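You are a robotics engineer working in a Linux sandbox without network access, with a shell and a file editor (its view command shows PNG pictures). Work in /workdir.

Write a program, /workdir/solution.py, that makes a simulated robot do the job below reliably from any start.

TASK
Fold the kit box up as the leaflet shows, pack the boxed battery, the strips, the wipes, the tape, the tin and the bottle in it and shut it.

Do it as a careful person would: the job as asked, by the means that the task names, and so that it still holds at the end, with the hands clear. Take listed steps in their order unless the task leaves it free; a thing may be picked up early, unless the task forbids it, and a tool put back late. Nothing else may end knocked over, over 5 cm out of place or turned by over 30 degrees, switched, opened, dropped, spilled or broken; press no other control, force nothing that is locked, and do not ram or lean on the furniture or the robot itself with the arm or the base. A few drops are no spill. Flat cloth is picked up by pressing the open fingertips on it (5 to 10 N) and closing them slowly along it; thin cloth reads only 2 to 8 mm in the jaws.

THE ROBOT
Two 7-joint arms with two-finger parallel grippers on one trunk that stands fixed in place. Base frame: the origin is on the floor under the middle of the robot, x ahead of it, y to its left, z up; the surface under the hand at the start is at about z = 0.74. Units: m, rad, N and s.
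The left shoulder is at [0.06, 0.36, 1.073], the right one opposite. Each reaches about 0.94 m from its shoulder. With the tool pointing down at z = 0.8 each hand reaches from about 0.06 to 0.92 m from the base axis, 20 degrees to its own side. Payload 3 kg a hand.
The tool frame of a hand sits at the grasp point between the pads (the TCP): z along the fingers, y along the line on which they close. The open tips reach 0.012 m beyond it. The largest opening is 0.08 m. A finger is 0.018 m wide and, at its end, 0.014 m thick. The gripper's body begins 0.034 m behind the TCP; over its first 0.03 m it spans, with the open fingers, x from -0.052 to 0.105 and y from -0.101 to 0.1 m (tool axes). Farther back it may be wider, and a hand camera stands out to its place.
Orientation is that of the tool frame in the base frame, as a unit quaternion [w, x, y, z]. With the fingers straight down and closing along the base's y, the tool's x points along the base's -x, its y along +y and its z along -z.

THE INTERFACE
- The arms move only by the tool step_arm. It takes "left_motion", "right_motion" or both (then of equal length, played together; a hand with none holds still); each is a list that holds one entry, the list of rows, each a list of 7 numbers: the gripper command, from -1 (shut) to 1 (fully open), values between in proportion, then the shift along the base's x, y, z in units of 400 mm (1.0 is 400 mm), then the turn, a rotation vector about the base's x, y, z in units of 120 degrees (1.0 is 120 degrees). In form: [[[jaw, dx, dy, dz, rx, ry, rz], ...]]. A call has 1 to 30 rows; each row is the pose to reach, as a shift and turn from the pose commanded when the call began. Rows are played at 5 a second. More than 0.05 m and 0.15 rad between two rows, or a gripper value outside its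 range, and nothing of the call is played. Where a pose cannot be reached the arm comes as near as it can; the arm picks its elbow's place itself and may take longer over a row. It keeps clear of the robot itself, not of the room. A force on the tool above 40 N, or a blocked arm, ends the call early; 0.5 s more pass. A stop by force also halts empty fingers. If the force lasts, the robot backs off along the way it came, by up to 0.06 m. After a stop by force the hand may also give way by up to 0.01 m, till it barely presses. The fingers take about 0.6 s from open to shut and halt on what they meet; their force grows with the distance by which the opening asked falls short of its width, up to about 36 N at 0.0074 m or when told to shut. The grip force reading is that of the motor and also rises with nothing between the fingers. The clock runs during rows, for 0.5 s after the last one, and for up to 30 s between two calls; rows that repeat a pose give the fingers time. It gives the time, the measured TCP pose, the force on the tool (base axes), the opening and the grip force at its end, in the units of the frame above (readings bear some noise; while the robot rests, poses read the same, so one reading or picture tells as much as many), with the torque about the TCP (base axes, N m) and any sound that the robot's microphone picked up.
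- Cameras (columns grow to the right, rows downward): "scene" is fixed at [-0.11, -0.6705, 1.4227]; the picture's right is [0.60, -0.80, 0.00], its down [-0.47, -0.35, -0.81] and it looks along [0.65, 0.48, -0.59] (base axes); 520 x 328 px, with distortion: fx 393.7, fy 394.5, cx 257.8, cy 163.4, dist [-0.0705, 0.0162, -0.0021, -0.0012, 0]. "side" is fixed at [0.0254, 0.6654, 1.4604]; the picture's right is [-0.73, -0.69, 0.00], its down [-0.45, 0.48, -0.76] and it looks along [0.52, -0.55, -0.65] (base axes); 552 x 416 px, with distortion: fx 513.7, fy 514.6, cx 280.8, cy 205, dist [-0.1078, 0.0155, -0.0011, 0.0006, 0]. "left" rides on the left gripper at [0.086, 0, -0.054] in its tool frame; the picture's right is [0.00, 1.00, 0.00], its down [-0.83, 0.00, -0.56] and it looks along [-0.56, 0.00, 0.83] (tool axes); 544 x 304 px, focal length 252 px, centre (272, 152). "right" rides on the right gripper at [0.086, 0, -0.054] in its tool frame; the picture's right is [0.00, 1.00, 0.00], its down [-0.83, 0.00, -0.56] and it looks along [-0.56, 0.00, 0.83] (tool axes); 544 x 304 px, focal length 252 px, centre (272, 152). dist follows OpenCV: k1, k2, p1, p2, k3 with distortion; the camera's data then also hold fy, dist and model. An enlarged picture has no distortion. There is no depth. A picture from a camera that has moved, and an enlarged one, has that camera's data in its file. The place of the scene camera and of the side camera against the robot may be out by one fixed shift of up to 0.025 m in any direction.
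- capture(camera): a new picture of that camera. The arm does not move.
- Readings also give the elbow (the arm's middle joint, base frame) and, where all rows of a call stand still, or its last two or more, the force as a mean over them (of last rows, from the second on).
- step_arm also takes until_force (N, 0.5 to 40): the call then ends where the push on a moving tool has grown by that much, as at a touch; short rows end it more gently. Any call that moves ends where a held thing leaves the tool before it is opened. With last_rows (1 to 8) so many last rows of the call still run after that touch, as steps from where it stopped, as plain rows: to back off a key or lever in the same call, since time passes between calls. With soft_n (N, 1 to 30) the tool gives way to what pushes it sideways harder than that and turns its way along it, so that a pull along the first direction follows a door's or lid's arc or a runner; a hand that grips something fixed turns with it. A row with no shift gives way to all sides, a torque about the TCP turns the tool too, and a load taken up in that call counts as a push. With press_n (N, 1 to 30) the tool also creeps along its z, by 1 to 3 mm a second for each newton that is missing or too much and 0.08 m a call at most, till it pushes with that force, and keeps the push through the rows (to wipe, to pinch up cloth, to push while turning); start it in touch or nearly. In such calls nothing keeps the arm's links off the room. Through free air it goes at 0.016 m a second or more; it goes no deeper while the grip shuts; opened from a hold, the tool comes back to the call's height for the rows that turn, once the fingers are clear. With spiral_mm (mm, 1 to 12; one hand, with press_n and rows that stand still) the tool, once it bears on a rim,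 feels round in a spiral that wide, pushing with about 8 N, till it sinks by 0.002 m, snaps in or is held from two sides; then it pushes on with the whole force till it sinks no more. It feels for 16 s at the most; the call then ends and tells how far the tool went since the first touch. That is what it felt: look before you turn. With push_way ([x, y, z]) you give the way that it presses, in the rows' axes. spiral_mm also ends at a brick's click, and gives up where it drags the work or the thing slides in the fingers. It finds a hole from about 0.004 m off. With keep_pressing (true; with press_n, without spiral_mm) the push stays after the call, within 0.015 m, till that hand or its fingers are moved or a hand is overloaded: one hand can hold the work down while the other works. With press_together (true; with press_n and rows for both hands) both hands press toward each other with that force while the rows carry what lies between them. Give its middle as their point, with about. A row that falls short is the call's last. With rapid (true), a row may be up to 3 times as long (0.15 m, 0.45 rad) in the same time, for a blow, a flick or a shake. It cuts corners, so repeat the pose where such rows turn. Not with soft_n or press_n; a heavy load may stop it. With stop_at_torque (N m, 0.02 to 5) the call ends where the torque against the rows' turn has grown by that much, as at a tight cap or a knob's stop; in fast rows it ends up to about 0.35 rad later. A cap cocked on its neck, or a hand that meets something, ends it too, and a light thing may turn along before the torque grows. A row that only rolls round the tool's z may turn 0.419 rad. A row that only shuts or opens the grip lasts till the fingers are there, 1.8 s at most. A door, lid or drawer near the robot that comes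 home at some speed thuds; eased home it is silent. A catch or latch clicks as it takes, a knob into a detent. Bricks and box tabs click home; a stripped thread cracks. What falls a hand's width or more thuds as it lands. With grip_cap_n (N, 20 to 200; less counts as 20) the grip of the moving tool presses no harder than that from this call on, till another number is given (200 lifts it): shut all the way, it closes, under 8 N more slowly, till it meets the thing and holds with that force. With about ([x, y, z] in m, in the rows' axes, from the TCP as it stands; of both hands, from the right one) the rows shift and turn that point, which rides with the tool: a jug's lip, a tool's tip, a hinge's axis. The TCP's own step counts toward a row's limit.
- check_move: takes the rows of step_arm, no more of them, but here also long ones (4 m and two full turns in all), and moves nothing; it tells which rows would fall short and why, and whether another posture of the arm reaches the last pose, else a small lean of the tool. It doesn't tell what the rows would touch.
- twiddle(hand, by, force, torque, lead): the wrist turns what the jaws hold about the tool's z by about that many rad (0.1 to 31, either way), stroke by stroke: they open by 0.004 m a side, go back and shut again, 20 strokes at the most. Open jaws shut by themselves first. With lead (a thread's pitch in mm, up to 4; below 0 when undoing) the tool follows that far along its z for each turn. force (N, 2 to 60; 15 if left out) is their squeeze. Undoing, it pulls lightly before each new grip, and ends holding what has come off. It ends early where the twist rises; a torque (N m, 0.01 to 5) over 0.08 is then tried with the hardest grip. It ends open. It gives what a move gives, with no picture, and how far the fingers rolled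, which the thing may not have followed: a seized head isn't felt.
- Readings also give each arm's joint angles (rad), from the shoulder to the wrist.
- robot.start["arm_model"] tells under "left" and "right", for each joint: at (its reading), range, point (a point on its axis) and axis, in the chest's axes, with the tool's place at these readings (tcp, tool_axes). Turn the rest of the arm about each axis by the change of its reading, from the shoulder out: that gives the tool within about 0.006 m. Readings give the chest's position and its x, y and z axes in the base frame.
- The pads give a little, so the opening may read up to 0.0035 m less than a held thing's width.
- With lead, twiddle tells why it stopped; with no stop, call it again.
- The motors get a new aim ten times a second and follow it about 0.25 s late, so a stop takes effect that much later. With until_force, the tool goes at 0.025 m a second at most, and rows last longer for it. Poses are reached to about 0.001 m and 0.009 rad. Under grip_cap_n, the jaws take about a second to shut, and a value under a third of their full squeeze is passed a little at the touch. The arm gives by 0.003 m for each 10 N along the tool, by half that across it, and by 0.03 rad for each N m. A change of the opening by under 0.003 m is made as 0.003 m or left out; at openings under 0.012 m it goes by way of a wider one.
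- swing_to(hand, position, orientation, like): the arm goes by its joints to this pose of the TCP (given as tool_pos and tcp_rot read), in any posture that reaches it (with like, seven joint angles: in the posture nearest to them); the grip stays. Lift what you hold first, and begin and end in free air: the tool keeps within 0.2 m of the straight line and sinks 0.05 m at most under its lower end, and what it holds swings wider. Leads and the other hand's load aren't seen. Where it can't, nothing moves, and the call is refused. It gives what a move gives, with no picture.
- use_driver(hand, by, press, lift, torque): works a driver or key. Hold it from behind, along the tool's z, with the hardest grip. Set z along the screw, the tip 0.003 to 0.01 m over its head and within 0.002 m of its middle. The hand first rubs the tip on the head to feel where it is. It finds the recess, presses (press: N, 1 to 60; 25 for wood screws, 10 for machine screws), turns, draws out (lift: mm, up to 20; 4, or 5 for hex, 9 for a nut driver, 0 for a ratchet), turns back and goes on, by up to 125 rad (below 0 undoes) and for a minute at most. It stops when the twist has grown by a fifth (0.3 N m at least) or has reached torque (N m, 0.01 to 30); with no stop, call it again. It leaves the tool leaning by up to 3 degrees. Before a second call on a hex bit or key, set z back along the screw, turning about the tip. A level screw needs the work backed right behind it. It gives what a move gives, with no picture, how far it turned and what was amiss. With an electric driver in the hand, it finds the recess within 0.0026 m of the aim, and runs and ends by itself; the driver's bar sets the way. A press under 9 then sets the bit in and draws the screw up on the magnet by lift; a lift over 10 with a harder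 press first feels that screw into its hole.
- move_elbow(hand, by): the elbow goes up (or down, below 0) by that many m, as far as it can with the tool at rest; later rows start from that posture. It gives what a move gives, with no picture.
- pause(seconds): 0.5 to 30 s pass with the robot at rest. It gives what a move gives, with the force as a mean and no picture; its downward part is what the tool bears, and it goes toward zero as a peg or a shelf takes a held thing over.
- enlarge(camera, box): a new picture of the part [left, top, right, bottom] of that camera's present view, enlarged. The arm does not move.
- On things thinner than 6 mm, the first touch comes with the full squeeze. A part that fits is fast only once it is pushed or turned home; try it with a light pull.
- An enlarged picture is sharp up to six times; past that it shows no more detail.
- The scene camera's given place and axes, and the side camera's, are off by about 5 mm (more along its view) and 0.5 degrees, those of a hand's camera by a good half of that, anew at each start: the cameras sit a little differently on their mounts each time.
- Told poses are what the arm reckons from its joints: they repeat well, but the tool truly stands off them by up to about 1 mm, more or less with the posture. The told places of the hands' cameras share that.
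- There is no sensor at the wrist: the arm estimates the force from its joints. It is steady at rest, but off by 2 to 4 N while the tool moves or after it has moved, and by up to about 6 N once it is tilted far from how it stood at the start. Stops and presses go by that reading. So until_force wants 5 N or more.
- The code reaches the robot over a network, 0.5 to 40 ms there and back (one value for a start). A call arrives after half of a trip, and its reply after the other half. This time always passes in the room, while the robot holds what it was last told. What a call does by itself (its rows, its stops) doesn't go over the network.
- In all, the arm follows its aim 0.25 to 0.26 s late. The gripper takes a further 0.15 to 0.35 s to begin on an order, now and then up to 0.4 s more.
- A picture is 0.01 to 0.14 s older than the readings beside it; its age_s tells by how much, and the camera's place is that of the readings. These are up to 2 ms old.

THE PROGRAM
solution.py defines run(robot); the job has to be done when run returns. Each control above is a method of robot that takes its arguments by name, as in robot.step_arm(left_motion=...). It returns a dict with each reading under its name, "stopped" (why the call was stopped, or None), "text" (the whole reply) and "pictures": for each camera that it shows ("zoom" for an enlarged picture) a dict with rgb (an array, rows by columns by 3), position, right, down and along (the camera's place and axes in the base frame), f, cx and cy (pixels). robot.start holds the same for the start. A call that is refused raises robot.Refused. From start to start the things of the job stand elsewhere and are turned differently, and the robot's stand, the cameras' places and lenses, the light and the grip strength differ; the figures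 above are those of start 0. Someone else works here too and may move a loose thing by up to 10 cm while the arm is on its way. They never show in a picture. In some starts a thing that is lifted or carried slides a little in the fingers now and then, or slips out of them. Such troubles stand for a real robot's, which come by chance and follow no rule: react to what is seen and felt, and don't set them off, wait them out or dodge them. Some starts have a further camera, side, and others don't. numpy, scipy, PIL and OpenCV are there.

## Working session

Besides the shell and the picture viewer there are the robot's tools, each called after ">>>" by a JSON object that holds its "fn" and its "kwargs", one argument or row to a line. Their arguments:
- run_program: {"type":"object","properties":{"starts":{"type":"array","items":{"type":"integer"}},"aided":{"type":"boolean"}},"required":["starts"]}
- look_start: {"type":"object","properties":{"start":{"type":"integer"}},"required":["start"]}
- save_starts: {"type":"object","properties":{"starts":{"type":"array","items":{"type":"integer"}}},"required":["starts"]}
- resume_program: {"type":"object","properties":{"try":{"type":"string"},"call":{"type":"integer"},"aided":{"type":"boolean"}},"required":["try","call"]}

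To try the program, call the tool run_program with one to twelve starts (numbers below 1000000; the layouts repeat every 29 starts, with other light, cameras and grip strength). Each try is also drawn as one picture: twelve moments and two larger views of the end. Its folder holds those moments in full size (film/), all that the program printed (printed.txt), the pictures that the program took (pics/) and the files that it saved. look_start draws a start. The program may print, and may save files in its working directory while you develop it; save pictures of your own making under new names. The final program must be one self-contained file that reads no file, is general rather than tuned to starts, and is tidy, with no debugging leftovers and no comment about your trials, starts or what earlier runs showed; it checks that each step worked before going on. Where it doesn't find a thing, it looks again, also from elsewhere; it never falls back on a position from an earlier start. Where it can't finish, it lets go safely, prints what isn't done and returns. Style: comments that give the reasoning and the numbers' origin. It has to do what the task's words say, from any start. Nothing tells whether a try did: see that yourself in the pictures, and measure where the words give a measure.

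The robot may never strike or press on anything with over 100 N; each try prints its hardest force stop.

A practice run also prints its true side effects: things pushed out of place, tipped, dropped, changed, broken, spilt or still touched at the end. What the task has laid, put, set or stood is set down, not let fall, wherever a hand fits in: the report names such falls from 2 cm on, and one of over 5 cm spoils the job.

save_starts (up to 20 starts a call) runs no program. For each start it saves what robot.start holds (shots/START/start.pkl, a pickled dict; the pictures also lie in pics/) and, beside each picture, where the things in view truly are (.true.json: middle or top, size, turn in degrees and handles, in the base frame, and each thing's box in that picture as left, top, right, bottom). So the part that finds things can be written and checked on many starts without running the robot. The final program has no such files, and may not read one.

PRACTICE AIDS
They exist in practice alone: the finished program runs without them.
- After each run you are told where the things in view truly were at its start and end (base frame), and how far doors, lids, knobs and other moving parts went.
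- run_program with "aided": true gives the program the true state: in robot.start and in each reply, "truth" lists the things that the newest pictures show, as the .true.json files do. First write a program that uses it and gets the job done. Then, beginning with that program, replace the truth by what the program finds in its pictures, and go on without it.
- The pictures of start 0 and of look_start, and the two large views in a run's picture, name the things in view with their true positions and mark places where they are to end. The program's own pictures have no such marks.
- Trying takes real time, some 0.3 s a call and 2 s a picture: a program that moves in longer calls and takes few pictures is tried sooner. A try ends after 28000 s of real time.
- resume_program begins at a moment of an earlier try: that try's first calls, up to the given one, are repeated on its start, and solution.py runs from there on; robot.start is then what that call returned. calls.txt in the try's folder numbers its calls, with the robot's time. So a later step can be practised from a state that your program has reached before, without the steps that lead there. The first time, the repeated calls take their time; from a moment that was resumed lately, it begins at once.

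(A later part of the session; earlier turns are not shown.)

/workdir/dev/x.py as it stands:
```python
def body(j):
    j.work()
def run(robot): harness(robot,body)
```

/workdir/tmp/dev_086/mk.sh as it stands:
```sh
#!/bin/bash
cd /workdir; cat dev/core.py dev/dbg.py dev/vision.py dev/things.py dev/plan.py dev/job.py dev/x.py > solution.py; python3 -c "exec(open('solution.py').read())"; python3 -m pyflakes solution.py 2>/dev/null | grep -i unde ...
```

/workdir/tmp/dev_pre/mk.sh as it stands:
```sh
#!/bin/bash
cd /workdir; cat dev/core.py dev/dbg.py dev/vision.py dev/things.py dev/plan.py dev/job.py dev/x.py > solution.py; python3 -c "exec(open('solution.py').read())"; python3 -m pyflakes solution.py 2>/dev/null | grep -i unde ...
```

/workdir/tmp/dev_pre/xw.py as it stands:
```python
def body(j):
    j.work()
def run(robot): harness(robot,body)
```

View /workdir/runs/096_start2013/film.png

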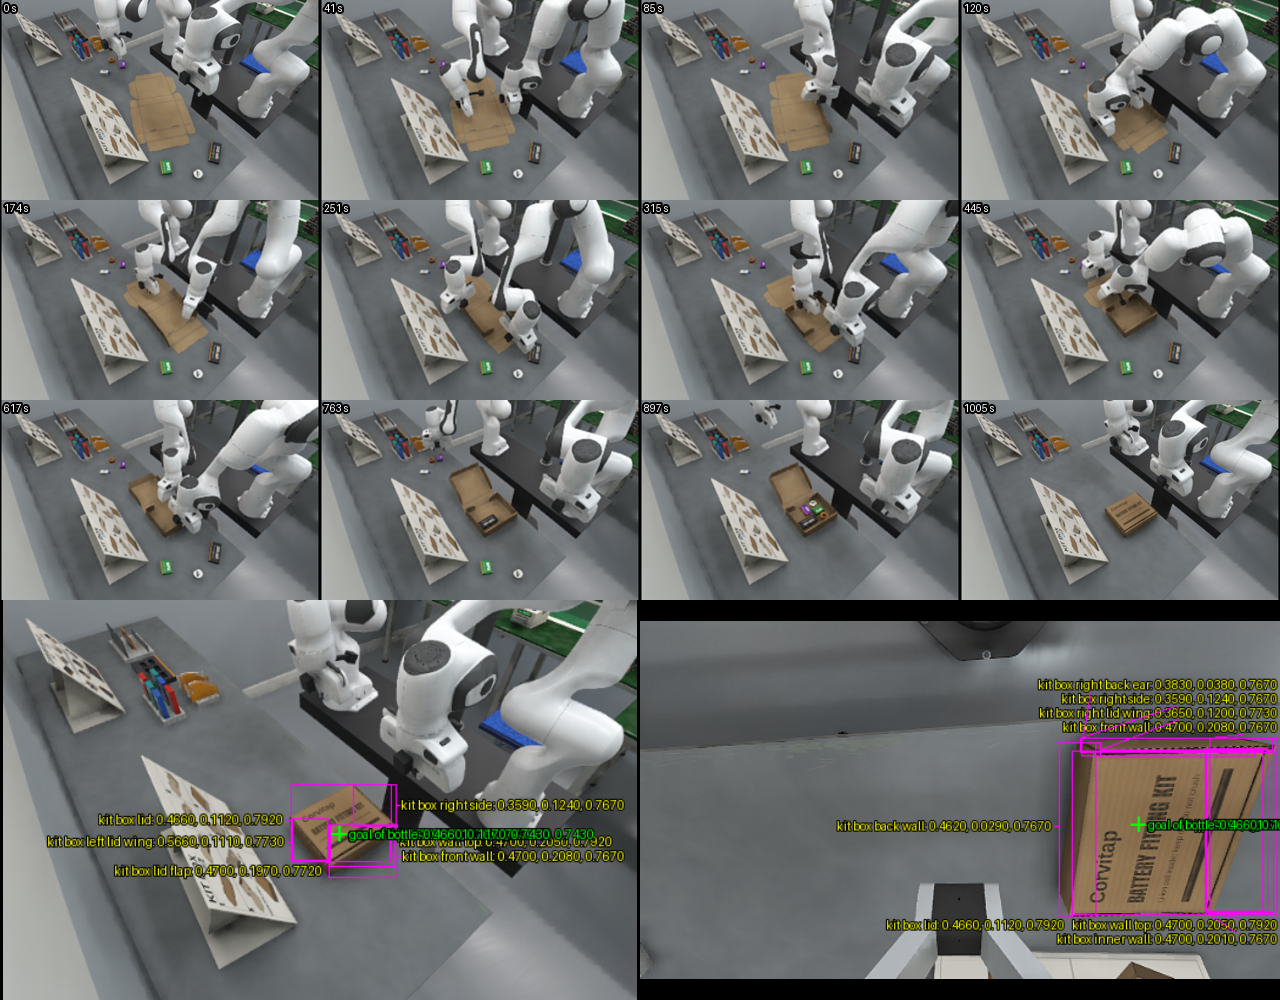

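```bash
cd /workdir && sed -n '/==== near wing/,/==== back/p' runs/096_start2013/log.txt | cut -c1-200 | head -50; sed -n '/==== strips/,/==== wipes/p' runs/096_start2013/log.txt | cut -c1-200 | head -50; echo; sed -n '/==== bottle/,/==== count/p' runs/096_start2017/log.txt | cut -c1-200 | head -40
```

```text
==== near wing #266 t=464
plan [464. 118.] 177 []
#269 check share 0.97 +-1.0 moved [-0.1, -0.0],0.2
#275 holding: t=477 l(-82.4,223.9,6.0) F(-3,0,27) op0.0 
#276 check share 0.83 +-1.6 moved [0.8, -0.2],-0.1
#280 down 0.0: t=481 r(161.3,248.4,-1.8) F(-0,1,1) op0.0 
#284 preload: t=486 r(155.2,248.8,-2.9) F(15,0,3) op0.0 l(-83.5,223.9,6.1) F(-7,1,26) op0.0 
#285 lifted: t=492 r(146.0,249.2,19.9) F(15,1,4) op0.0 
   #286 STOP stopped in row 3 (left hand): the force on the tool passed its limit at 40 N (the readings are from after the stop); the commanded pose is now the measured one
!!!! UPSET Upset('stopped in row 3 (left hand): the force on the tool passed its limit at 40 N (the readings are from aft ['fold_wing', 'fold_panel', 'move', 'play']
==== near wing #286 t=493
#293 inspect share 0.99 +-0.4 moved [0.3, 0.4],0.0 near wing=12
plan [463. 118.] 177 []
#296 check share 0.97 +-1.0 moved [0.0, -0.2],0.2
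#302 holding: t=517 l(-82.5,224.4,6.2) F(-4,0,28) op0.0 
#303 check share 0.81 +-1.6 moved [0.5, -0.4],-0.2
#306 58: t=525 r(135.0,273.8,30.3) F(6,-0,1) op0.0 
#307 folded: t=528 r(85.0,273.3,13.1) F(-1,-2,6) op0.0 
   swung right [-0.1 -0.4  0.7  2.5  0.4  1.1  0.4] [ 0.8 -0.3 -0.1  2.6  0.1  1.1  0.7]
#315 inspect share 0.99 +-0.4 moved [-0.1, -0.2],-0.0 near wing=115
==== far wing #315 t=547
plan [462. 119.] 177 []
#318 check share 0.99 +-1.1 moved [-1.1, -0.1],-0.0
#324 holding: t=560 l(68.5,223.9,6.0) F(5,0,28) op0.0 
#325 check share 0.98 +-1.2 moved [-0.3, -0.9],-0.1
#330 down 2.9: t=566 r(-156.6,248.2,1.3) F(-1,-1,1) op0.0 
#334 preload: t=571 r(-151.6,249.1,3.2) F(-18,-0,2) op0.0 l(68.8,225.0,6.0) F(6,1,26) op0.0 
#335 lifted: t=577 r(-139.8,249.3,30.3) F(-17,-1,10) op0.0 
#338 58: t=584 r(-127.3,274.4,29.8) F(-5,-1,1) op0.0 
#339 folded: t=587 r(-82.8,274.1,9.8) F(-0,0,5) op0.0 
#346 inspect share 1.00 +-0.4 moved [0.6, 1.2],-0.2 
==== back #346 t=603
==== strips #397 t=716
grasp strips [ 448. -420.  748.] 60 cost 0.5 right -120 62 -1.0 True
  seen strips [(0.97, [450.0, -420.0, 748.0], 0)] 
#403 gripped: t=728 r(-19.8,537.6,7.5) F(-0,-0,0) op0.0 
!!!! UPSET Upset('the fingers have missed the strips') ['pack', 'pick']
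==== strips #403 t=728
#410 inspect share 0.99 +-0.4 moved [0.3, -0.9],0.0 
plan [463. 118.] 177 []
grasp strips [ 450. -420.  748.] 60 cost 0.5 right -120 62 -1.0 True
  seen strips [] 
grasp strips [ 423. -499.  748.] 60 cost 3.2 right -120 62 -1.0 True
  seen strips [(0.97, [425.0, -499.0, 748.0], 0)] 
!!!! UPSET Upset('a finger met something beside the strips') ['pack', 'pick']
==== strips #431 t=767
#438 inspect share 0.99 +-0.4 moved [-0.2, 0.1],-0.0 
plan [463. 118.] 177 []
grasp strips [ 425. -499.  748.] 60 cost 3.7 right -120 50 -1.0 True
  seen strips [(0.97, [425.0, -499.0, 748.0], 0)] 
#444 gripped: t=789 r(0.3,618.6,7.6) F(-0,0,1) op38.7 
#446 check share 0.95 +-0.6 moved [0.4, -0.6],0.1
#449 set: t=798 r(-4.4,39.4,10.6) F(-0,-1,1) op38.7 
  seen strips [(0.81, [465.0, 80.0, 751.0], 0)] 
==== wipes #453 t=802

==== bottle #433 t=793
grasp bottle [ 746. -329.  749.] 95 cost 6.9 right -101 60 -2.0 True
  seen bottle [(0.88, [746.0, -331.0, 749.0], 0)] 
#440 gripped: t=807 r(-215.6,394.8,7.2) F(-1,0,1) op29.4 
#442 check share 0.96 +-0.8 moved [-1.6, -1.8],0.2
#445 set: t=817 r(-60.2,39.7,10.5) F(-1,0,3) op29.4 
  seen bottle [(0.68, [580.0, 19.0, 752.0], 0)] 
!!!! UPSET Upset('the bottle did not come to lie in place') ['pack']
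==== bottle #449 t=821
#456 inspect share 0.99 +-0.5 moved [0.2, 0.1],-0.2 
plan [519.  58.] 182 []
grasp bottle [579.  19. 752.] 259 cost 9.5 left -101 35 3.0 True
  seen bottle [(0.66, [578.0, 18.0, 752.0], 0)] 
!!!! UPSET Upset('a finger met something beside the bottle') ['pack', 'pick']
==== bottle #463 t=843
#470 inspect share 0.99 +-0.5 moved [0.0, 0.2],0.0 
plan [519.  58.] 182 []
grasp bottle [578.  18. 752.] 261 cost 9.7 left -99 35 3.0 True
  seen bottle [(0.7, [580.0, 25.0, 752.0], 0)] 
grasp bottle [580.  25. 752.] 95 cost 9.4 left 95 35 3.0 True
  seen bottle [(0.69, [581.0, 24.0, 752.0], 0)] 
#479 gripped: t=870 l(-61.4,35.4,15.5) F(0,-1,3) op29.0 
#482 set: t=875 l(-60.4,40.4,15.7) F(1,-2,3) op29.0 
  seen bottle [(0.71, [580.0, 19.0, 752.0], 0)] 
==== count #486 t=878
```

```bash
cd /workdir && cp dev/xw.py dev/x.py && bash dev/mk.sh
```

```text
14:14:13
```

>>> {"fn": "run_program", "kwargs": {
  "starts": [2019,2020,2021,2022,2023,2024,2025,2026,2027,2029,2034,2037]
}}

```text
start 2019: the program ran to its end; ended at 926 s after 499 calls; force stops 1, the hardest at 40 N; side effects: none; picture: runs/097_start2019/film.png
truly, at the start (base frame, m): kit box middle [0.449, 0.016, 0.741], turned 174.0 degrees; boxed battery middle [0.364, 0.314, 0.748], turned 171.0 degrees; kit box inside top [0.449, 0.014, 0.743], turned 174.0 degrees; strips middle [0.695, -0.348, 0.748], turned 64.0 degrees; wipes middle [0.497, 0.313, 0.749], turned -29.0 degrees; tape middle [0.602, -0.372, 0.75], turned -111.0 degrees; tin middle [0.602, 0.235, 0.749], turned 112.0 degrees; bottle middle [0.31, -0.384, 0.749], turned 39.0 degrees; kit box left lid wing middle [0.545, -0.222, 0.741], turned to 0.0 degrees (shut 90.0, open 0.0); kit box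 lid flap middle [0.414, -0.31, 0.741], turned to 0.0 degrees (shut 90.0, open 0.0); kit box lid middle [0.425, -0.206, 0.741], turned to 0.0 degrees (shut 90.0, open 0.0); kit box left back ear middle [0.567, -0.111, 0.741], turned to 0.0 degrees (shut 90.0, open 0.0); kit box back wall middle [0.437, -0.098, 0.741], turned to -0.0 degrees (shut 90.0, open 0.0); kit box inner wall middle [0.467, 0.185, 0.741], turned to -0.0 degrees (shut 90.0, open 0.0); kit box left front ear middle [0.592, 0.116, 0.741], turned to -0.0 degrees (shut 90.0, open 0.0); kit box wall top middle [0.464, 0.158, 0.741], turned to -0.0 degrees (shut 90.0, open 0.0)
truly, at the end (base frame, m): kit box middle [0.463, 0.045, 0.741], turned -180.0 degrees; boxed battery middle [0.503, 0.07, 0.751], turned 180.0 degrees; kit box inside top [0.463, 0.043, 0.743], turned -180.0 degrees; wipes middle [0.41, 0.039, 0.752], turned -1.0 degrees; tape middle [0.41, 0.092, 0.753], turned -71.0 degrees; tin middle [0.409, -0.011, 0.752], turned 8.0 degrees; bottle middle [0.523, 0.007, 0.752], turned 90.0 degrees; kit box wall top middle [0.463, 0.131, 0.792], turned to 89.4 degrees (shut 90.0, open 0.0); kit box right front ear middle [0.385, 0.131, 0.767], turned to 89.6 degrees (shut 90.0, open 0.0); kit box lid flap middle [0.463, 0.123, 0.773], turned to 88.1 degrees (shut 90.0, open 0.0); kit box front wall middle [0.463, 0.134, 0.767], turned to 89.4 degrees (shut 90.0, open 0.0); kit box right lid wing middle [0.363, 0.042, 0.773], turned to 96.5 degrees (shut 90.0, open 0.0); kit box inner wall middle [0.463, 0.127, 0.767], turned to 89.8 degrees (shut 90.0, open 0.0); kit box lid middle [0.463, 0.038, 0.793], turned to 91.5 degrees (shut 90.0, open 0.0); kit box right side middle [0.356, 0.045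, 0.767], turned to 89.2 degrees (shut 90.0, open 0.0); kit box right back ear middle [0.384, -0.04, 0.767], turned to 92.2 degrees (shut 90.0, open 0.0)
truly, parts that move: kit box left lid wing turns from 90 (shut) to 0 (open) degrees: 0 at the start, 0 to 159.8 on the way, 94 at the end; kit box lid flap turns from 90 (shut) to 0 (open) degrees: 0 at the start, 0 to 126.6 on the way, 88.1 at the end; kit box lid turns from 90 (shut) to 0 (open) degrees: 0 at the start, -0.1 to 91.5 on the way, 91.5 at the end; kit box left back ear turns from 90 (shut) to 0 (open) degrees: 0 at the start, -7.5 to 159.3 on the way, 92.1 at the end; kit box back wall turns from 90 (shut) to 0 (open) degrees: -0 at the start, -0.2 to 90.6 on the way, 87.7 at the end; kit box inner wall turns from 90 (shut) to 0 (open) degrees: -0 at the start, -0.6 to 108.4 on the way, 89.8 at the end; kit box left front ear turns from 90 (shut) to 0 (open) degrees: -0 at the start, -20.9 to 152.3 on the way, 89.6 at the end; kit box wall top turns from 90 (shut) to 0 (open) degrees: -0 at the start, -0.9 to 98.1 on the way, 89.4 at the end
The box is folded, packed and shut.

start 2020: the program ran to its end; ended at 937 s after 509 calls; force stops 1, the hardest at 40 N; side effects: none; picture: runs/097_start2020/film.png
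truly, at the start (base frame, m): kit box middle [0.551, 0.086, 0.741], turned -167.0 degrees; boxed battery middle [0.523, 0.422, 0.748], turned 29.0 degrees; kit box inside top [0.551, 0.085, 0.743], turned -167.0 degrees; strips middle [0.524, -0.382, 0.748], turned -125.0 degrees; wipes middle [0.676, 0.393, 0.749], turned -82.0 degrees; tape middle [0.519, -0.493, 0.75], turned 114.0 degrees; tin middle [0.387, 0.369, 0.749], turned -28.0 degrees; bottle middle [0.709, -0.324, 0.749], turned 89.0 degrees; kit box inner wall middle [0.512, 0.252, 0.741], turned to -0.0 degrees (shut 90.0, open 0.0); kit box wall top middle [0.518, 0.225, 0.741], turned to -0.0 degrees (shut 90.0, open 0.0); kit box left front ear middle [0.652, 0.228, 0.741], turned to -0.0 degrees (shut 90.0, open 0.0); kit box front wall middle [0.524, 0.198, 0.741], turned to -0.0 degrees (shut 90.0, open 0.0); kit box right front ear middle [0.396, 0.168, 0.741], turned to -0.0 degrees (shut 90.0, open 0.0); kit box lid flap middle [0.626, -0.233, 0.741], turned to 0.0 degrees (shut 90.0, open 0.0); kit box left side middle [0.679, 0.116, 0.741], turned to 0.0 degrees (shut 90.0, open 0.0); kit box lid middle [0.602, -0.131, 0.741], turned to 0.0 degrees (shut 90.0, open 0.0)
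truly, at the end (base frame, m): kit box middle [0.514, 0.053, 0.741], turned -178.0 degrees; boxed battery middle [0.553, 0.081, 0.751], turned 2.0 degrees; kit box inside top [0.515, 0.051, 0.743], turned -178.0 degrees; strips middle [0.521, 0.012, 0.751], turned -88.0 degrees; wipes middle [0.463, 0.047, 0.752], turned 2.0 degrees; tape middle [0.46, 0.096, 0.753], turned -154.0 degrees; tin middle [0.461, -0.006, 0.752], turned -119.0 degrees; bottle middle [0.575, 0.017, 0.752], turned -88.0 degrees; kit box wall top middle [0.512, 0.139, 0.792], turned to 89.0 degrees (shut 90.0, open 0.0); kit box lid flap middle [0.512, 0.131, 0.771], turned to 87.7 degrees (shut 90.0, open 0.0); kit box front wall middle [0.512, 0.142, 0.767], turned to 89.4 degrees (shut 90.0, open 0.0); kit box right lid wing middle [0.415, 0.046, 0.772], turned to 96.8 degrees (shut 90.0, open 0.0); kit box inner wall middle [0.512, 0.135, 0.767], turned to 90.2 degrees (shut 90.0, open 0.0); kit box lid middle [0.515, 0.046, 0.792], turned to 92.0 degrees (shut 90.0, open 0.0); kit box right side middle [0.408, 0.05, 0.767], turned to 89.3 degrees (shut 90.0, open 0.0); kit box right back ear middle [0.438, -0.034, 0.767], turned to 92.5 degrees (shut 90.0, open 0.0)
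truly, parts that move: kit box inner wall turns from 90 (shut) to 0 (open) degrees: -0 at the start, -1.1 to 109.2 on the way, 90.2 at the end; kit box wall top turns from 90 (shut) to 0 (open) degrees: -0 at the start, -0.2 to 98 on the way, 89 at the end; kit box left front ear turns from 90 (shut) to 0 (open) degrees: -0 at the start, -23.7 to 150.3 on the way, 89.6 at the end; kit box front wall turns from 90 (shut) to 0 (open) degrees: -0 at the start, -1 to 91.1 on the way, 89.4 at the end; kit box right front ear turns from 90 (shut) to 0 (open) degrees: -0 at the start, -25 to 152 on the way, 89.6 at the end; kit box lid flap turns from 90 (shut) to 0 (open) degrees: 0 at the start, 0 to 127.8 on the way, 87.7 at the end; kit box left side turns from 90 (shut) to 0 (open) degrees: 0 at the start, 0 to 144.8 on the way, 89.2 at the end; kit box lid turns from 90 (shut) to 0 (open) degrees: 0 at the start, -0.9 to 92 on the way, 92 at the end
The box is folded, packed and shut.

start 2021: the program ran to its end; ended at 868 s after 460 calls; force stops 0; side effects: none; picture: runs/097_start2021/film.png
truly, at the start (base frame, m): kit box middle [0.523, 0.017, 0.741], turned -171.0 degrees; boxed battery middle [0.409, 0.316, 0.748], turned 124.0 degrees; kit box inside top [0.523, 0.015, 0.743], turned -171.0 degrees; strips middle [0.534, -0.42, 0.748], turned 76.0 degrees; wipes middle [0.623, 0.318, 0.749], turned 34.0 degrees; tape middle [0.384, -0.314, 0.75], turned -172.0 degrees; tin middle [0.521, 0.334, 0.749], turned 56.0 degrees; bottle middle [0.439, -0.364, 0.749], turned 90.0 degrees; kit box inner wall middle [0.496, 0.185, 0.741], turned to -0.0 degrees (shut 90.0, open 0.0); kit box wall top middle [0.501, 0.158, 0.741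], turned to -0.0 degrees (shut 90.0, open 0.0); kit box front wall middle [0.505, 0.13, 0.741], turned to -0.0 degrees (shut 90.0, open 0.0); kit box left front ear middle [0.635, 0.151, 0.741], turned to -0.0 degrees (shut 90.0, open 0.0); kit box right front ear middle [0.375, 0.11, 0.741], turned to -0.0 degrees (shut 90.0, open 0.0); kit box right lid wing middle [0.439, -0.226, 0.741], turned to 0.0 degrees (shut 90.0, open 0.0); kit box lid middle [0.558, -0.204, 0.741], turned to 0.0 degrees (shut 90.0, open 0.0); kit box right back ear middle [0.411, -0.116, 0.741], turned to 0.0 degrees (shut 90.0, open 0.0)
truly, at the end (base frame, m): kit box middle [0.511, 0.049, 0.741], turned -179.0 degrees; boxed battery middle [0.55, 0.073, 0.751], turned -179.0 degrees; kit box inside top [0.511, 0.047, 0.743], turned -179.0 degrees; strips middle [0.516, 0.01, 0.751], turned 92.0 degrees; wipes middle [0.459, 0.041, 0.752], turned 2.0 degrees; tape middle [0.457, 0.094, 0.753], turned -95.0 degrees; tin middle [0.457, -0.012, 0.752], turned -33.0 degrees; bottle middle [0.572, 0.014, 0.752], turned -87.0 degrees; kit box wall top middle [0.509, 0.135, 0.792], turned to 87.8 degrees (shut 90.0, open 0.0); kit box right front ear middle [0.432, 0.133, 0.767], turned to 89.6 degrees (shut 90.0, open 0.0); kit box lid flap middle [0.509, 0.127, 0.774], turned to 88.5 degrees (shut 90.0, open 0.0); kit box right lid wing middle [0.411, 0.043, 0.774], turned to 95.7 degrees (shut 90.0, open 0.0); kit box front wall middle [0.509, 0.138, 0.767], turned to 89.4 degrees (shut 90.0, open 0.0); kit box inner wall middle [0.509, 0.131, 0.767], turned to 91.4 degrees (shut 90.0, open 0.0); kit box lid middle [0.512, 0.042, 0.793], turned to 91.1 degrees (shut 90.0, open 0.0);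 kit box right side middle [0.405, 0.046, 0.767], turned to 89.2 degrees (shut 90.0, open 0.0)
truly, parts that move: kit box inner wall turns from 90 (shut) to 0 (open) degrees: -0 at the start, -1.5 to 109.6 on the way, 91.4 at the end; kit box wall top turns from 90 (shut) to 0 (open) degrees: -0 at the start, -0.2 to 97.7 on the way, 87.8 at the end; kit box front wall turns from 90 (shut) to 0 (open) degrees: -0 at the start, -1.1 to 90.8 on the way, 89.4 at the end; kit box left front ear turns from 90 (shut) to 0 (open) degrees: -0 at the start, -21.8 to 148.2 on the way, 89.6 at the end; kit box right front ear turns from 90 (shut) to 0 (open) degrees: -0 at the start, -16.6 to 148.4 on the way, 89.6 at the end; kit box right lid wing turns from 90 (shut) to 0 (open) degrees: 0 at the start, 0 to 162.8 on the way, 95.7 at the end; kit box lid turns from 90 (shut) to 0 (open) degrees: 0 at the start, -0.1 to 91.1 on the way, 91.1 at the end; kit box right back ear turns from 90 (shut) to 0 (open) degrees: 0 at the start, -36.9 to 156.9 on the way, 92.5 at the end
The box is folded, packed and shut.

start 2022: the program ran to its end; ended at 977 s after 531 calls; force stops 1, the hardest at 40 N; side effects: none; picture: runs/097_start2022/film.png
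truly, at the start (base frame, m): kit box middle [0.62, -0.004, 0.741], turned -161.0 degrees; boxed battery middle [0.462, 0.497, 0.748], turned -86.0 degrees; kit box inside top [0.62, -0.006, 0.743], turned -161.0 degrees; strips middle [0.452, -0.364, 0.748], turned 74.0 degrees; wipes middle [0.754, 0.346, 0.749], turned 163.0 degrees; tape middle [0.669, -0.462, 0.75], turned 81.0 degrees; tin middle [0.573, 0.367, 0.749], turned -37.0 degrees; bottle middle [0.481, -0.251, 0.749], turned -62.0 degrees; kit box right back ear middle [0.533, -0.155, 0.741], turned to 0.0 degrees (shut 90.0, open 0.0); kit box right lid wing middle [0.579, -0.258, 0.741], turned to 0.0 degrees (shut 90.0, open 0.0); kit box back wall middle [0.657, -0.112, 0.741], turned to -0.0 degrees (shut 90.0, open 0.0); kit box lid middle [0.693, -0.215, 0.741], turned to 0.0 degrees (shut 90.0, open 0.0); kit box right side middle [0.495, -0.047, 0.741], turned to 0.0 degrees (shut 90.0, open 0.0); kit box lid flap middle [0.727, -0.314, 0.741], turned to 0.0 degrees (shut 90.0, open 0.0); kit box left back ear middle [0.781, -0.069, 0.741], turned to 0.0 degrees (shut 90.0, open 0.0); kit box left lid wing middle [0.809, -0.179, 0.741], turned to 0.0 degrees (shut 90.0, open 0.0)
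truly, at the end (base frame, m): kit box middle [0.532, 0.12, 0.741], turned -180.0 degrees; boxed battery middle [0.573, 0.146, 0.751], turned 1.0 degrees; kit box inside top [0.532, 0.118, 0.743], turned -180.0 degrees; strips middle [0.539, 0.08, 0.751], turned 92.0 degrees; tape middle [0.479, 0.166, 0.753], turned -171.0 degrees; tin middle [0.479, 0.065, 0.752], turned -127.0 degrees; bottle middle [0.592, 0.082, 0.752], turned -89.0 degrees; kit box wall top middle [0.531, 0.206, 0.792], turned to 88.5 degrees (shut 90.0, open 0.0); kit box right front ear middle [0.454, 0.206, 0.767], turned to 89.6 degrees (shut 90.0, open 0.0); kit box lid flap middle [0.532, 0.198, 0.773], turned to 88.0 degrees (shut 90.0, open 0.0); kit box right lid wing middle [0.432, 0.116, 0.773], turned to 95.9 degrees (shut 90.0, open 0.0); kit box front wall middle [0.531, 0.21, 0.767], turned to 89.4 degrees (shut 90.0, open 0.0); kit box inner wall middle [0.532, 0.202, 0.767], turned to 90.7 degrees (shut 90.0, open 0.0); kit box lid middle [0.532, 0.113, 0.793], turned to 91.6 degrees (shut 90.0, open 0.0); kit box right side middle [0.425, 0.119, 0.767], turned to 89.2 degrees (shut 90.0, open 0.0); kit box right back ear middle [0.454, 0.034, 0.767], turned to 90.7 degrees (shut 90.0, open 0.0)
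truly, parts that move: kit box right back ear turns from 90 (shut) to 0 (open) degrees: 0 at the start, -36.3 to 157.1 on the way, 90.7 at the end; kit box right lid wing turns from 90 (shut) to 0 (open) degrees: 0 at the start, -0.1 to 163.1 on the way, 95.9 at the end; kit box back wall turns from 90 (shut) to 0 (open) degrees: -0 at the start, -0.2 to 90.6 on the way, 87.5 at the end; kit box lid turns from 90 (shut) to 0 (open) degrees: 0 at the start, -0.8 to 91.6 on the way, 91.6 at the end; kit box right side turns from 90 (shut) to 0 (open) degrees: 0 at the start, 0 to 148.8 on the way, 89.2 at the end; kit box lid flap turns from 90 (shut) to 0 (open) degrees: 0 at the start, 0 to 128.1 on the way, 88 at the end; kit box left back ear turns from 90 (shut) to 0 (open) degrees: 0 at the start, -7.2 to 156.1 on the way, 90.8 at the end; kit box left lid wing turns from 90 (shut) to 0 (open) degrees: 0 at the start, -0.1 to 159.9 on the way, 94.1 at the end
The box is folded, packed and shut.

start 2023: the program ran to its end; ended at 968 s after 518 calls; force stops 0; side effects: none; picture: runs/097_start2023/film.png
truly, at the start (base frame, m): kit box middle [0.55, 0.13, 0.741], turned 142.0 degrees; boxed battery middle [0.643, 0.358, 0.748], turned -24.0 degrees; kit box inside top [0.549, 0.129, 0.743], turned 142.0 degrees; strips middle [0.551, -0.254, 0.748], turned -170.0 degrees; wipes middle [0.849, 0.234, 0.749], turned 141.0 degrees; tape middle [0.504, -0.382, 0.75], turned -46.0 degrees; tin middle [0.811, 0.398, 0.749], turned 88.0 degrees; bottle middle [0.473, -0.239, 0.749], turned -91.0 degrees; kit box wall top middle [0.637, 0.243, 0.741], turned to -0.0 degrees (shut 90.0, open 0.0); kit box front wall middle [0.62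, 0.221, 0.741], turned to -0.0 degrees (shut 90.0, open 0.0); kit box inner wall middle [0.654, 0.265, 0.741], turned to -0.0 degrees (shut 90.0, open 0.0); kit box right front ear middle [0.516, 0.302, 0.741], turned to 0.0 degrees (shut 90.0, open 0.0); kit box right side middle [0.446, 0.211, 0.741], turned to 0.0 degrees (shut 90.0, open 0.0); kit box left front ear middle [0.724, 0.14, 0.741], turned to -0.0 degrees (shut 90.0, open 0.0); kit box left side middle [0.654, 0.049, 0.741], turned to 0.0 degrees (shut 90.0, open 0.0); kit box left lid wing middle [0.506, -0.123, 0.741], turned to 0.0 degrees (shut 90.0, open 0.0)
truly, at the end (base frame, m): kit box middle [0.508, 0.141, 0.741], turned 179.0 degrees; boxed battery middle [0.549, 0.166, 0.751], turned 0.0 degrees; kit box inside top [0.508, 0.139, 0.743], turned 179.0 degrees; strips middle [0.512, 0.099, 0.751], turned -90.0 degrees; wipes middle [0.457, 0.135, 0.752], turned 180.0 degrees; tape middle [0.454, 0.187, 0.753], turned 44.0 degrees; tin middle [0.453, 0.084, 0.752], turned -2.0 degrees; kit box wall top middle [0.509, 0.227, 0.792], turned to 87.6 degrees (shut 90.0, open 0.0); kit box right front ear middle [0.432, 0.227, 0.767], turned to 89.6 degrees (shut 90.0, open 0.0); kit box lid flap middle [0.509, 0.218, 0.773], turned to 87.9 degrees (shut 90.0, open 0.0); kit box right lid wing middle [0.408, 0.138, 0.773], turned to 96.3 degrees (shut 90.0, open 0.0); kit box front wall middle [0.509, 0.23, 0.767], turned to 89.4 degrees (shut 90.0, open 0.0); kit box inner wall middle [0.509, 0.223, 0.767], turned to 91.6 degrees (shut 90.0, open 0.0); kit box lid middle [0.508, 0.134, 0.792], turned to 91.7 degrees (shut 90.0, open 0.0); kit box right side middle [0.402, 0.142, 0.767],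 turned to 89.3 degrees (shut 90.0, open 0.0); kit box right back ear middle [0.429, 0.057, 0.767], turned to 91.9 degrees (shut 90.0, open 0.0)
truly, parts that move: kit box wall top turns from 90 (shut) to 0 (open) degrees: -0 at the start, -0.3 to 97.8 on the way, 87.6 at the end; kit box front wall turns from 90 (shut) to 0 (open) degrees: -0 at the start, -0.9 to 91.3 on the way, 89.4 at the end; kit box inner wall turns from 90 (shut) to 0 (open) degrees: -0 at the start, -2.9 to 103.1 on the way, 91.6 at the end; kit box right front ear turns from 90 (shut) to 0 (open) degrees: 0 at the start, -43.9 to 151.4 on the way, 89.6 at the end; kit box right side turns from 90 (shut) to 0 (open) degrees: 0 at the start, 0 to 150.6 on the way, 89.3 at the end; kit box left front ear turns from 90 (shut) to 0 (open) degrees: -0 at the start, -23 to 149.3 on the way, 89.6 at the end; kit box left side turns from 90 (shut) to 0 (open) degrees: 0 at the start, 0 to 144.5 on the way, 89.2 at the end; kit box left lid wing turns from 90 (shut) to 0 (open) degrees: 0 at the start, -0.1 to 159.9 on the way, 94 at the end
The box is folded, packed and shut.

start 2024: the program ran to its end; ended at 951 s after 509 calls; force stops 1, the hardest at 40 N; side effects: none; picture: runs/097_start2024/film.png
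truly, at the start (base frame, m): kit box middle [0.485, 0.023, 0.741], turned 159.0 degrees; boxed battery middle [0.574, 0.259, 0.748], turned 175.0 degrees; kit box inside top [0.485, 0.021, 0.743], turned 159.0 degrees; strips middle [0.489, -0.477, 0.748], turned -64.0 degrees; wipes middle [0.554, 0.38, 0.749], turned 107.0 degrees; tape middle [0.358, -0.352, 0.75], turned -18.0 degrees; tin middle [0.339, 0.232, 0.749], turned -165.0 degrees; bottle middle [0.615, -0.427, 0.749], turned 113.0 degrees; kit box left lid wing middle [0.517, -0.232, 0.741], turned to 0.0 degrees (shut 90.0, open 0.0); kit box lid middle [0.405, -0.185, 0.741], turned to 0.0 degrees (shut 90.0, open 0.0); kit box lid flap middle [0.367, -0.283, 0.741], turned to 0.0 degrees (shut 90.0, open 0.0); kit box left back ear middle [0.567, -0.131, 0.741], turned to 0.0 degrees (shut 90.0, open 0.0); kit box back wall middle [0.444, -0.084, 0.741], turned to -0.0 degrees (shut 90.0, open 0.0); kit box inner wall middle [0.547, 0.182, 0.741], turned to -0.0 degrees (shut 90.0, open 0.0); kit box wall top middle [0.537, 0.156, 0.741], turned to -0.0 degrees (shut 90.0, open 0.0); kit box right lid wing middle [0.29, -0.144, 0.741], turned to 0.0 degrees (shut 90.0, open 0.0)
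truly, at the end (base frame, m): kit box middle [0.494, 0.08, 0.741], turned 178.0 degrees; boxed battery middle [0.532, 0.105, 0.751], turned 179.0 degrees; kit box inside top [0.494, 0.079, 0.743], turned 178.0 degrees; strips middle [0.497, 0.04, 0.751], turned 89.0 degrees; wipes middle [0.441, 0.076, 0.752], turned 179.0 degrees; tape middle [0.44, 0.131, 0.753], turned 71.0 degrees; tin middle [0.436, 0.024, 0.752], turned 118.0 degrees; bottle middle [0.551, 0.042, 0.752], turned -92.0 degrees; kit box wall top middle [0.497, 0.166, 0.792], turned to 87.4 degrees (shut 90.0, open 0.0); kit box right front ear middle [0.42, 0.169, 0.767], turned to 89.6 degrees (shut 90.0, open 0.0); kit box lid flap middle [0.497, 0.158, 0.773], turned to 88.3 degrees (shut 90.0, open 0.0); kit box right lid wing middle [0.394, 0.081, 0.774], turned to 96.4 degrees (shut 90.0, open 0.0); kit box front wall middle [0.498, 0.17, 0.767], turned to 89.4 degrees (shut 90.0, open 0.0); kit box inner wall middle [0.497, 0.163, 0.767], turned to 91.8 degrees (shut 90.0, open 0.0); kit box lid middle [0.494, 0.074, 0.793], turned to 91.3 degrees (shut 90.0, open 0.0); kit box right side middle [0.387, 0.085, 0.767], turned to 89.3 degrees (shut 90.0, open 0.0)
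truly, parts that move: kit box left lid wing turns from 90 (shut) to 0 (open) degrees: 0 at the start, 0 to 160 on the way, 94.2 at the end; kit box lid turns from 90 (shut) to 0 (open) degrees: 0 at the start, -0.1 to 91.3 on the way, 91.3 at the end; kit box lid flap turns from 90 (shut) to 0 (open) degrees: 0 at the start, 0 to 126.7 on the way, 88.3 at the end; kit box left back ear turns from 90 (shut) to 0 (open) degrees: 0 at the start, -10.5 to 155.4 on the way, 91.5 at the end; kit box back wall turns from 90 (shut) to 0 (open) degrees: -0 at the start, -0.7 to 90.7 on the way, 87.8 at the end; kit box inner wall turns from 90 (shut) to 0 (open) degrees: -0 at the start, -1.5 to 108.7 on the way, 91.8 at the end; kit box wall top turns from 90 (shut) to 0 (open) degrees: -0 at the start, -0.3 to 97.8 on the way, 87.4 at the end; kit box right lid wing turns from 90 (shut) to 0 (open) degrees: 0 at the start, -0.1 to 163.9 on the way, 96.4 at the end
The box is folded, packed and shut.

start 2025: the program ran to its end; ended at 1014 s after 552 calls; force stops 0; side effects: none; picture: runs/097_start2025/film.png
truly, at the start (base frame, m): kit box middle [0.54, -0.056, 0.741], turned 178.0 degrees; boxed battery middle [0.885, 0.107, 0.748], turned 117.0 degrees; kit box inside top [0.54, -0.057, 0.743], turned 178.0 degrees; strips middle [0.638, -0.567, 0.748], turned -31.0 degrees; wipes middle [0.61, 0.209, 0.749], turned 32.0 degrees; tape middle [0.535, -0.471, 0.75], turned 71.0 degrees; tin middle [0.479, 0.349, 0.749], turned 94.0 degrees; bottle middle [0.418, -0.393, 0.749], turned -64.0 degrees; kit box lid flap middle [0.526, -0.383, 0.741], turned to 0.0 degrees (shut 90.0, open 0.0); kit box lid middle [0.531, -0.279, 0.741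], turned to 0.0 degrees (shut 90.0, open 0.0); kit box right lid wing middle [0.409, -0.277, 0.741], turned to 0.0 degrees (shut 90.0, open 0.0); kit box left lid wing middle [0.652, -0.287, 0.741], turned to 0.0 degrees (shut 90.0, open 0.0); kit box back wall middle [0.535, -0.17, 0.741], turned to -0.0 degrees (shut 90.0, open 0.0); kit box inner wall middle [0.547, 0.115, 0.741], turned to -0.0 degrees (shut 90.0, open 0.0); kit box wall top middle [0.546, 0.087, 0.741], turned to -0.0 degrees (shut 90.0, open 0.0); kit box front wall middle [0.545, 0.059, 0.741], turned to -0.0 degrees (shut 90.0, open 0.0)
truly, at the end (base frame, m): kit box middle [0.512, 0.046, 0.741], turned -180.0 degrees; boxed battery middle [0.551, 0.069, 0.751], turned -180.0 degrees; kit box inside top [0.512, 0.044, 0.743], turned -180.0 degrees; strips middle [0.516, 0.006, 0.751], turned 90.0 degrees; tape middle [0.458, 0.093, 0.753], turned 161.0 degrees; tin middle [0.457, -0.01, 0.752], turned 5.0 degrees; bottle middle [0.571, 0.007, 0.752], turned 91.0 degrees; kit box wall top middle [0.512, 0.132, 0.792], turned to 88.7 degrees (shut 90.0, open 0.0); kit box right front ear middle [0.434, 0.132, 0.767], turned to 89.6 degrees (shut 90.0, open 0.0); kit box lid flap middle [0.512, 0.124, 0.774], turned to 88.2 degrees (shut 90.0, open 0.0); kit box right lid wing middle [0.412, 0.043, 0.774], turned to 95.6 degrees (shut 90.0, open 0.0); kit box front wall middle [0.512, 0.135, 0.767], turned to 89.4 degrees (shut 90.0, open 0.0); kit box inner wall middle [0.512, 0.128, 0.767], turned to 90.5 degrees (shut 90.0, open 0.0); kit box lid middle [0.512, 0.039, 0.793], turned to 91.3 degrees (shut 90.0, open 0.0); kit box right side middle [0.405, 0.046, 0.767], turned to 89.2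 degrees (shut 90.0, open 0.0); kit box right back ear middle [0.433, -0.039, 0.767], turned to 91.9 degrees (shut 90.0, open 0.0)
truly, parts that move: kit box lid flap turns from 90 (shut) to 0 (open) degrees: 0 at the start, 0 to 126.5 on the way, 88.2 at the end; kit box lid turns from 90 (shut) to 0 (open) degrees: 0 at the start, -0.1 to 91.3 on the way, 91.3 at the end; kit box right lid wing turns from 90 (shut) to 0 (open) degrees: 0 at the start, -0.1 to 162.5 on the way, 95.6 at the end; kit box left lid wing turns from 90 (shut) to 0 (open) degrees: 0 at the start, 0 to 160.1 on the way, 94.2 at the end; kit box back wall turns from 90 (shut) to 0 (open) degrees: -0 at the start, -0.3 to 90.6 on the way, 87.7 at the end; kit box inner wall turns from 90 (shut) to 0 (open) degrees: -0 at the start, -3.2 to 108.2 on the way, 90.5 at the end; kit box wall top turns from 90 (shut) to 0 (open) degrees: -0 at the start, -0.1 to 97.6 on the way, 88.7 at the end; kit box front wall turns from 90 (shut) to 0 (open) degrees: -0 at the start, -2.5 to 91.6 on the way, 89.4 at the end
The box is folded, packed and shut.

start 2026: the program ran to its end; ended at 910 s after 488 calls; force stops 0; side effects: none; picture: runs/097_start2026/film.png
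truly, at the start (base frame, m): kit box middle [0.512, 0.007, 0.741], turned -175.0 degrees; boxed battery middle [0.358, 0.357, 0.748], turned -61.0 degrees; kit box inside top [0.512, 0.005, 0.743], turned -175.0 degrees; strips middle [0.551, -0.423, 0.748], turned 120.0 degrees; wipes middle [0.648, 0.294, 0.749], turned 49.0 degrees; tape middle [0.397, -0.51, 0.75], turned -51.0 degrees; tin middle [0.496, 0.251, 0.749], turned 1.0 degrees; bottle middle [0.361, -0.371, 0.749], turned 123.0 degrees; kit box lid flap middle [0.54, -0.32, 0.741], turned to 0.0 degrees (shut 90.0, open 0.0); kit box right lid wing middle [0.41, -0.229, 0.741], turned to 0.0 degrees (shut 90.0, open 0.0); kit box lid middle [0.531, -0.216, 0.741], turned to 0.0 degrees (shut 90.0, open 0.0); kit box left lid wing middle [0.652, -0.209, 0.741], turned to 0.0 degrees (shut 90.0, open 0.0); kit box back wall middle [0.522, -0.107, 0.741], turned to -0.0 degrees (shut 90.0, open 0.0); kit box right back ear middle [0.391, -0.118, 0.741], turned to 0.0 degrees (shut 90.0, open 0.0); kit box inner wall middle [0.497, 0.177, 0.741], turned to -0.0 degrees (shut 90.0, open 0.0); kit box wall top middle [0.5, 0.149, 0.741], turned to -0.0 degrees (shut 90.0, open 0.0)
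truly, at the end (base frame, m): kit box middle [0.48, 0.002, 0.741], turned -169.0 degrees; boxed battery middle [0.514, 0.033, 0.751], turned 11.0 degrees; kit box inside top [0.48, 0.0, 0.743], turned -169.0 degrees; wipes middle [0.43, -0.013, 0.752], turned 11.0 degrees; tape middle [0.419, 0.038, 0.753], turned 50.0 degrees; tin middle [0.436, -0.063, 0.752], turned -79.0 degrees; bottle middle [0.545, -0.023, 0.752], turned -79.0 degrees; kit box wall top middle [0.464, 0.086, 0.792], turned to 88.5 degrees (shut 90.0, open 0.0); kit box right front ear middle [0.388, 0.072, 0.767], turned to 89.6 degrees (shut 90.0, open 0.0); kit box lid flap middle [0.465, 0.078, 0.774], turned to 88.3 degrees (shut 90.0, open 0.0); kit box right lid wing middle [0.382, -0.02, 0.774], turned to 96.1 degrees (shut 90.0, open 0.0); kit box front wall middle [0.463, 0.09, 0.767], turned to 89.4 degrees (shut 90.0, open 0.0); kit box inner wall middle [0.465, 0.083, 0.767], turned to 90.7 degrees (shut 90.0, open 0.0); kit box lid middle [0.481, -0.005, 0.793], turned to 91.3 degrees (shut 90.0, open 0.0); kit box right side middle [0.375, -0.018, 0.767], turned to 89.2 degrees (shut 90.0, open 0.0); kit box back wall middle [0.496, -0.087, 0.767], turned to 87.7 degrees (shut 90.0, open 0.0)
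truly, parts that move: kit box lid flap turns from 90 (shut) to 0 (open) degrees: 0 at the start, 0 to 126.8 on the way, 88.3 at the end; kit box right lid wing turns from 90 (shut) to 0 (open) degrees: 0 at the start, -0.1 to 163.9 on the way, 96.1 at the end; kit box lid turns from 90 (shut) to 0 (open) degrees: 0 at the start, -0.7 to 91.3 on the way, 91.3 at the end; kit box left lid wing turns from 90 (shut) to 0 (open) degrees: 0 at the start, 0 to 159.7 on the way, 93.9 at the end; kit box back wall turns from 90 (shut) to 0 (open) degrees: -0 at the start, -0.6 to 90.7 on the way, 87.7 at the end; kit box right back ear turns from 90 (shut) to 0 (open) degrees: 0 at the start, -34.3 to 158.6 on the way, 92.2 at the end; kit box inner wall turns from 90 (shut) to 0 (open) degrees: -0 at the start, -3 to 108.4 on the way, 90.7 at the end; kit box wall top turns from 90 (shut) to 0 (open) degrees: -0 at the start, -0.3 to 97.7 on the way, 88.5 at the end
The box is folded, packed and shut.

start 2027: the program ran to its end; ended at 934 s after 498 calls; force stops 0; side effects: none; picture: runs/097_start2027/film.png
truly, at the start (base frame, m): kit box middle [0.502, -0.076, 0.741], turned -176.0 degrees; boxed battery middle [0.571, 0.306, 0.748], turned 74.0 degrees; kit box inside top [0.502, -0.078, 0.743], turned -176.0 degrees; strips middle [0.83, -0.331, 0.748], turned 58.0 degrees; wipes middle [0.688, 0.237, 0.749], turned 156.0 degrees; tape middle [0.623, -0.463, 0.75], turned 175.0 degrees; tin middle [0.68, 0.346, 0.749], turned 101.0 degrees; bottle middle [0.502, -0.599, 0.749], turned -96.0 degrees; kit box lid middle [0.519, -0.299, 0.741], turned to 0.0 degrees (shut 90.0, open 0.0); kit box left lid wing middle [0.641, -0.293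, 0.741], turned to 0.0 degrees (shut 90.0, open 0.0); kit box lid flap middle [0.527, -0.403, 0.741], turned to 0.0 degrees (shut 90.0, open 0.0); kit box back wall middle [0.511, -0.19, 0.741], turned to -0.0 degrees (shut 90.0, open 0.0); kit box right lid wing middle [0.398, -0.311, 0.741], turned to 0.0 degrees (shut 90.0, open 0.0); kit box left back ear middle [0.642, -0.179, 0.741], turned to 0.0 degrees (shut 90.0, open 0.0); kit box right back ear middle [0.38, -0.2, 0.741], turned to 0.0 degrees (shut 90.0, open 0.0); kit box left front ear middle [0.624, 0.049, 0.741], turned to -0.0 degrees (shut 90.0, open 0.0)
truly, at the end (base frame, m): kit box middle [0.503, 0.038, 0.741], turned -176.0 degrees; boxed battery middle [0.543, 0.065, 0.751], turned 4.0 degrees; kit box inside top [0.503, 0.036, 0.743], turned -176.0 degrees; strips middle [0.51, -0.003, 0.751], turned 94.0 degrees; wipes middle [0.452, 0.028, 0.752], turned -177.0 degrees; tape middle [0.447, 0.081, 0.753], turned -91.0 degrees; tin middle [0.452, -0.024, 0.752], turned 14.0 degrees; bottle middle [0.564, 0.002, 0.752], turned -86.0 degrees; kit box wall top middle [0.498, 0.123, 0.792], turned to 88.2 degrees (shut 90.0, open 0.0); kit box right front ear middle [0.42, 0.119, 0.767], turned to 89.6 degrees (shut 90.0, open 0.0); kit box lid flap middle [0.498, 0.115, 0.772], turned to 87.7 degrees (shut 90.0, open 0.0); kit box front wall middle [0.497, 0.127, 0.767], turned to 89.4 degrees (shut 90.0, open 0.0); kit box inner wall middle [0.498, 0.12, 0.767], turned to 91.0 degrees (shut 90.0, open 0.0); kit box right lid wing middle [0.403, 0.028, 0.773], turned to 96.0 degrees (shut 90.0, open 0.0); kit box lid middle [0.503, 0.031, 0.792], turned to 92.0 degrees (shut 90.0, open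 0.0); kit box right side middle [0.396, 0.031, 0.767], turned to 89.3 degrees (shut 90.0, open 0.0)
truly, parts that move: kit box lid turns from 90 (shut) to 0 (open) degrees: 0 at the start, -0.7 to 92 on the way, 92 at the end; kit box left lid wing turns from 90 (shut) to 0 (open) degrees: 0 at the start, -0.1 to 159.6 on the way, 93.8 at the end; kit box lid flap turns from 90 (shut) to 0 (open) degrees: 0 at the start, 0 to 128 on the way, 87.7 at the end; kit box back wall turns from 90 (shut) to 0 (open) degrees: -0 at the start, -0.3 to 90.6 on the way, 87.7 at the end; kit box right lid wing turns from 90 (shut) to 0 (open) degrees: 0 at the start, -0.1 to 163.1 on the way, 96 at the end; kit box left back ear turns from 90 (shut) to 0 (open) degrees: 0 at the start, -9.9 to 156.7 on the way, 91.6 at the end; kit box right back ear turns from 90 (shut) to 0 (open) degrees: 0 at the start, -38.9 to 158.2 on the way, 91.7 at the end; kit box left front ear turns from 90 (shut) to 0 (open) degrees: -0 at the start, -25.2 to 150.1 on the way, 89.6 at the end
The box is folded, packed and shut.

start 2029: the program ran to its end; ended at 970 s after 534 calls; force stops 0; side effects: none; picture: runs/097_start2029/film.png
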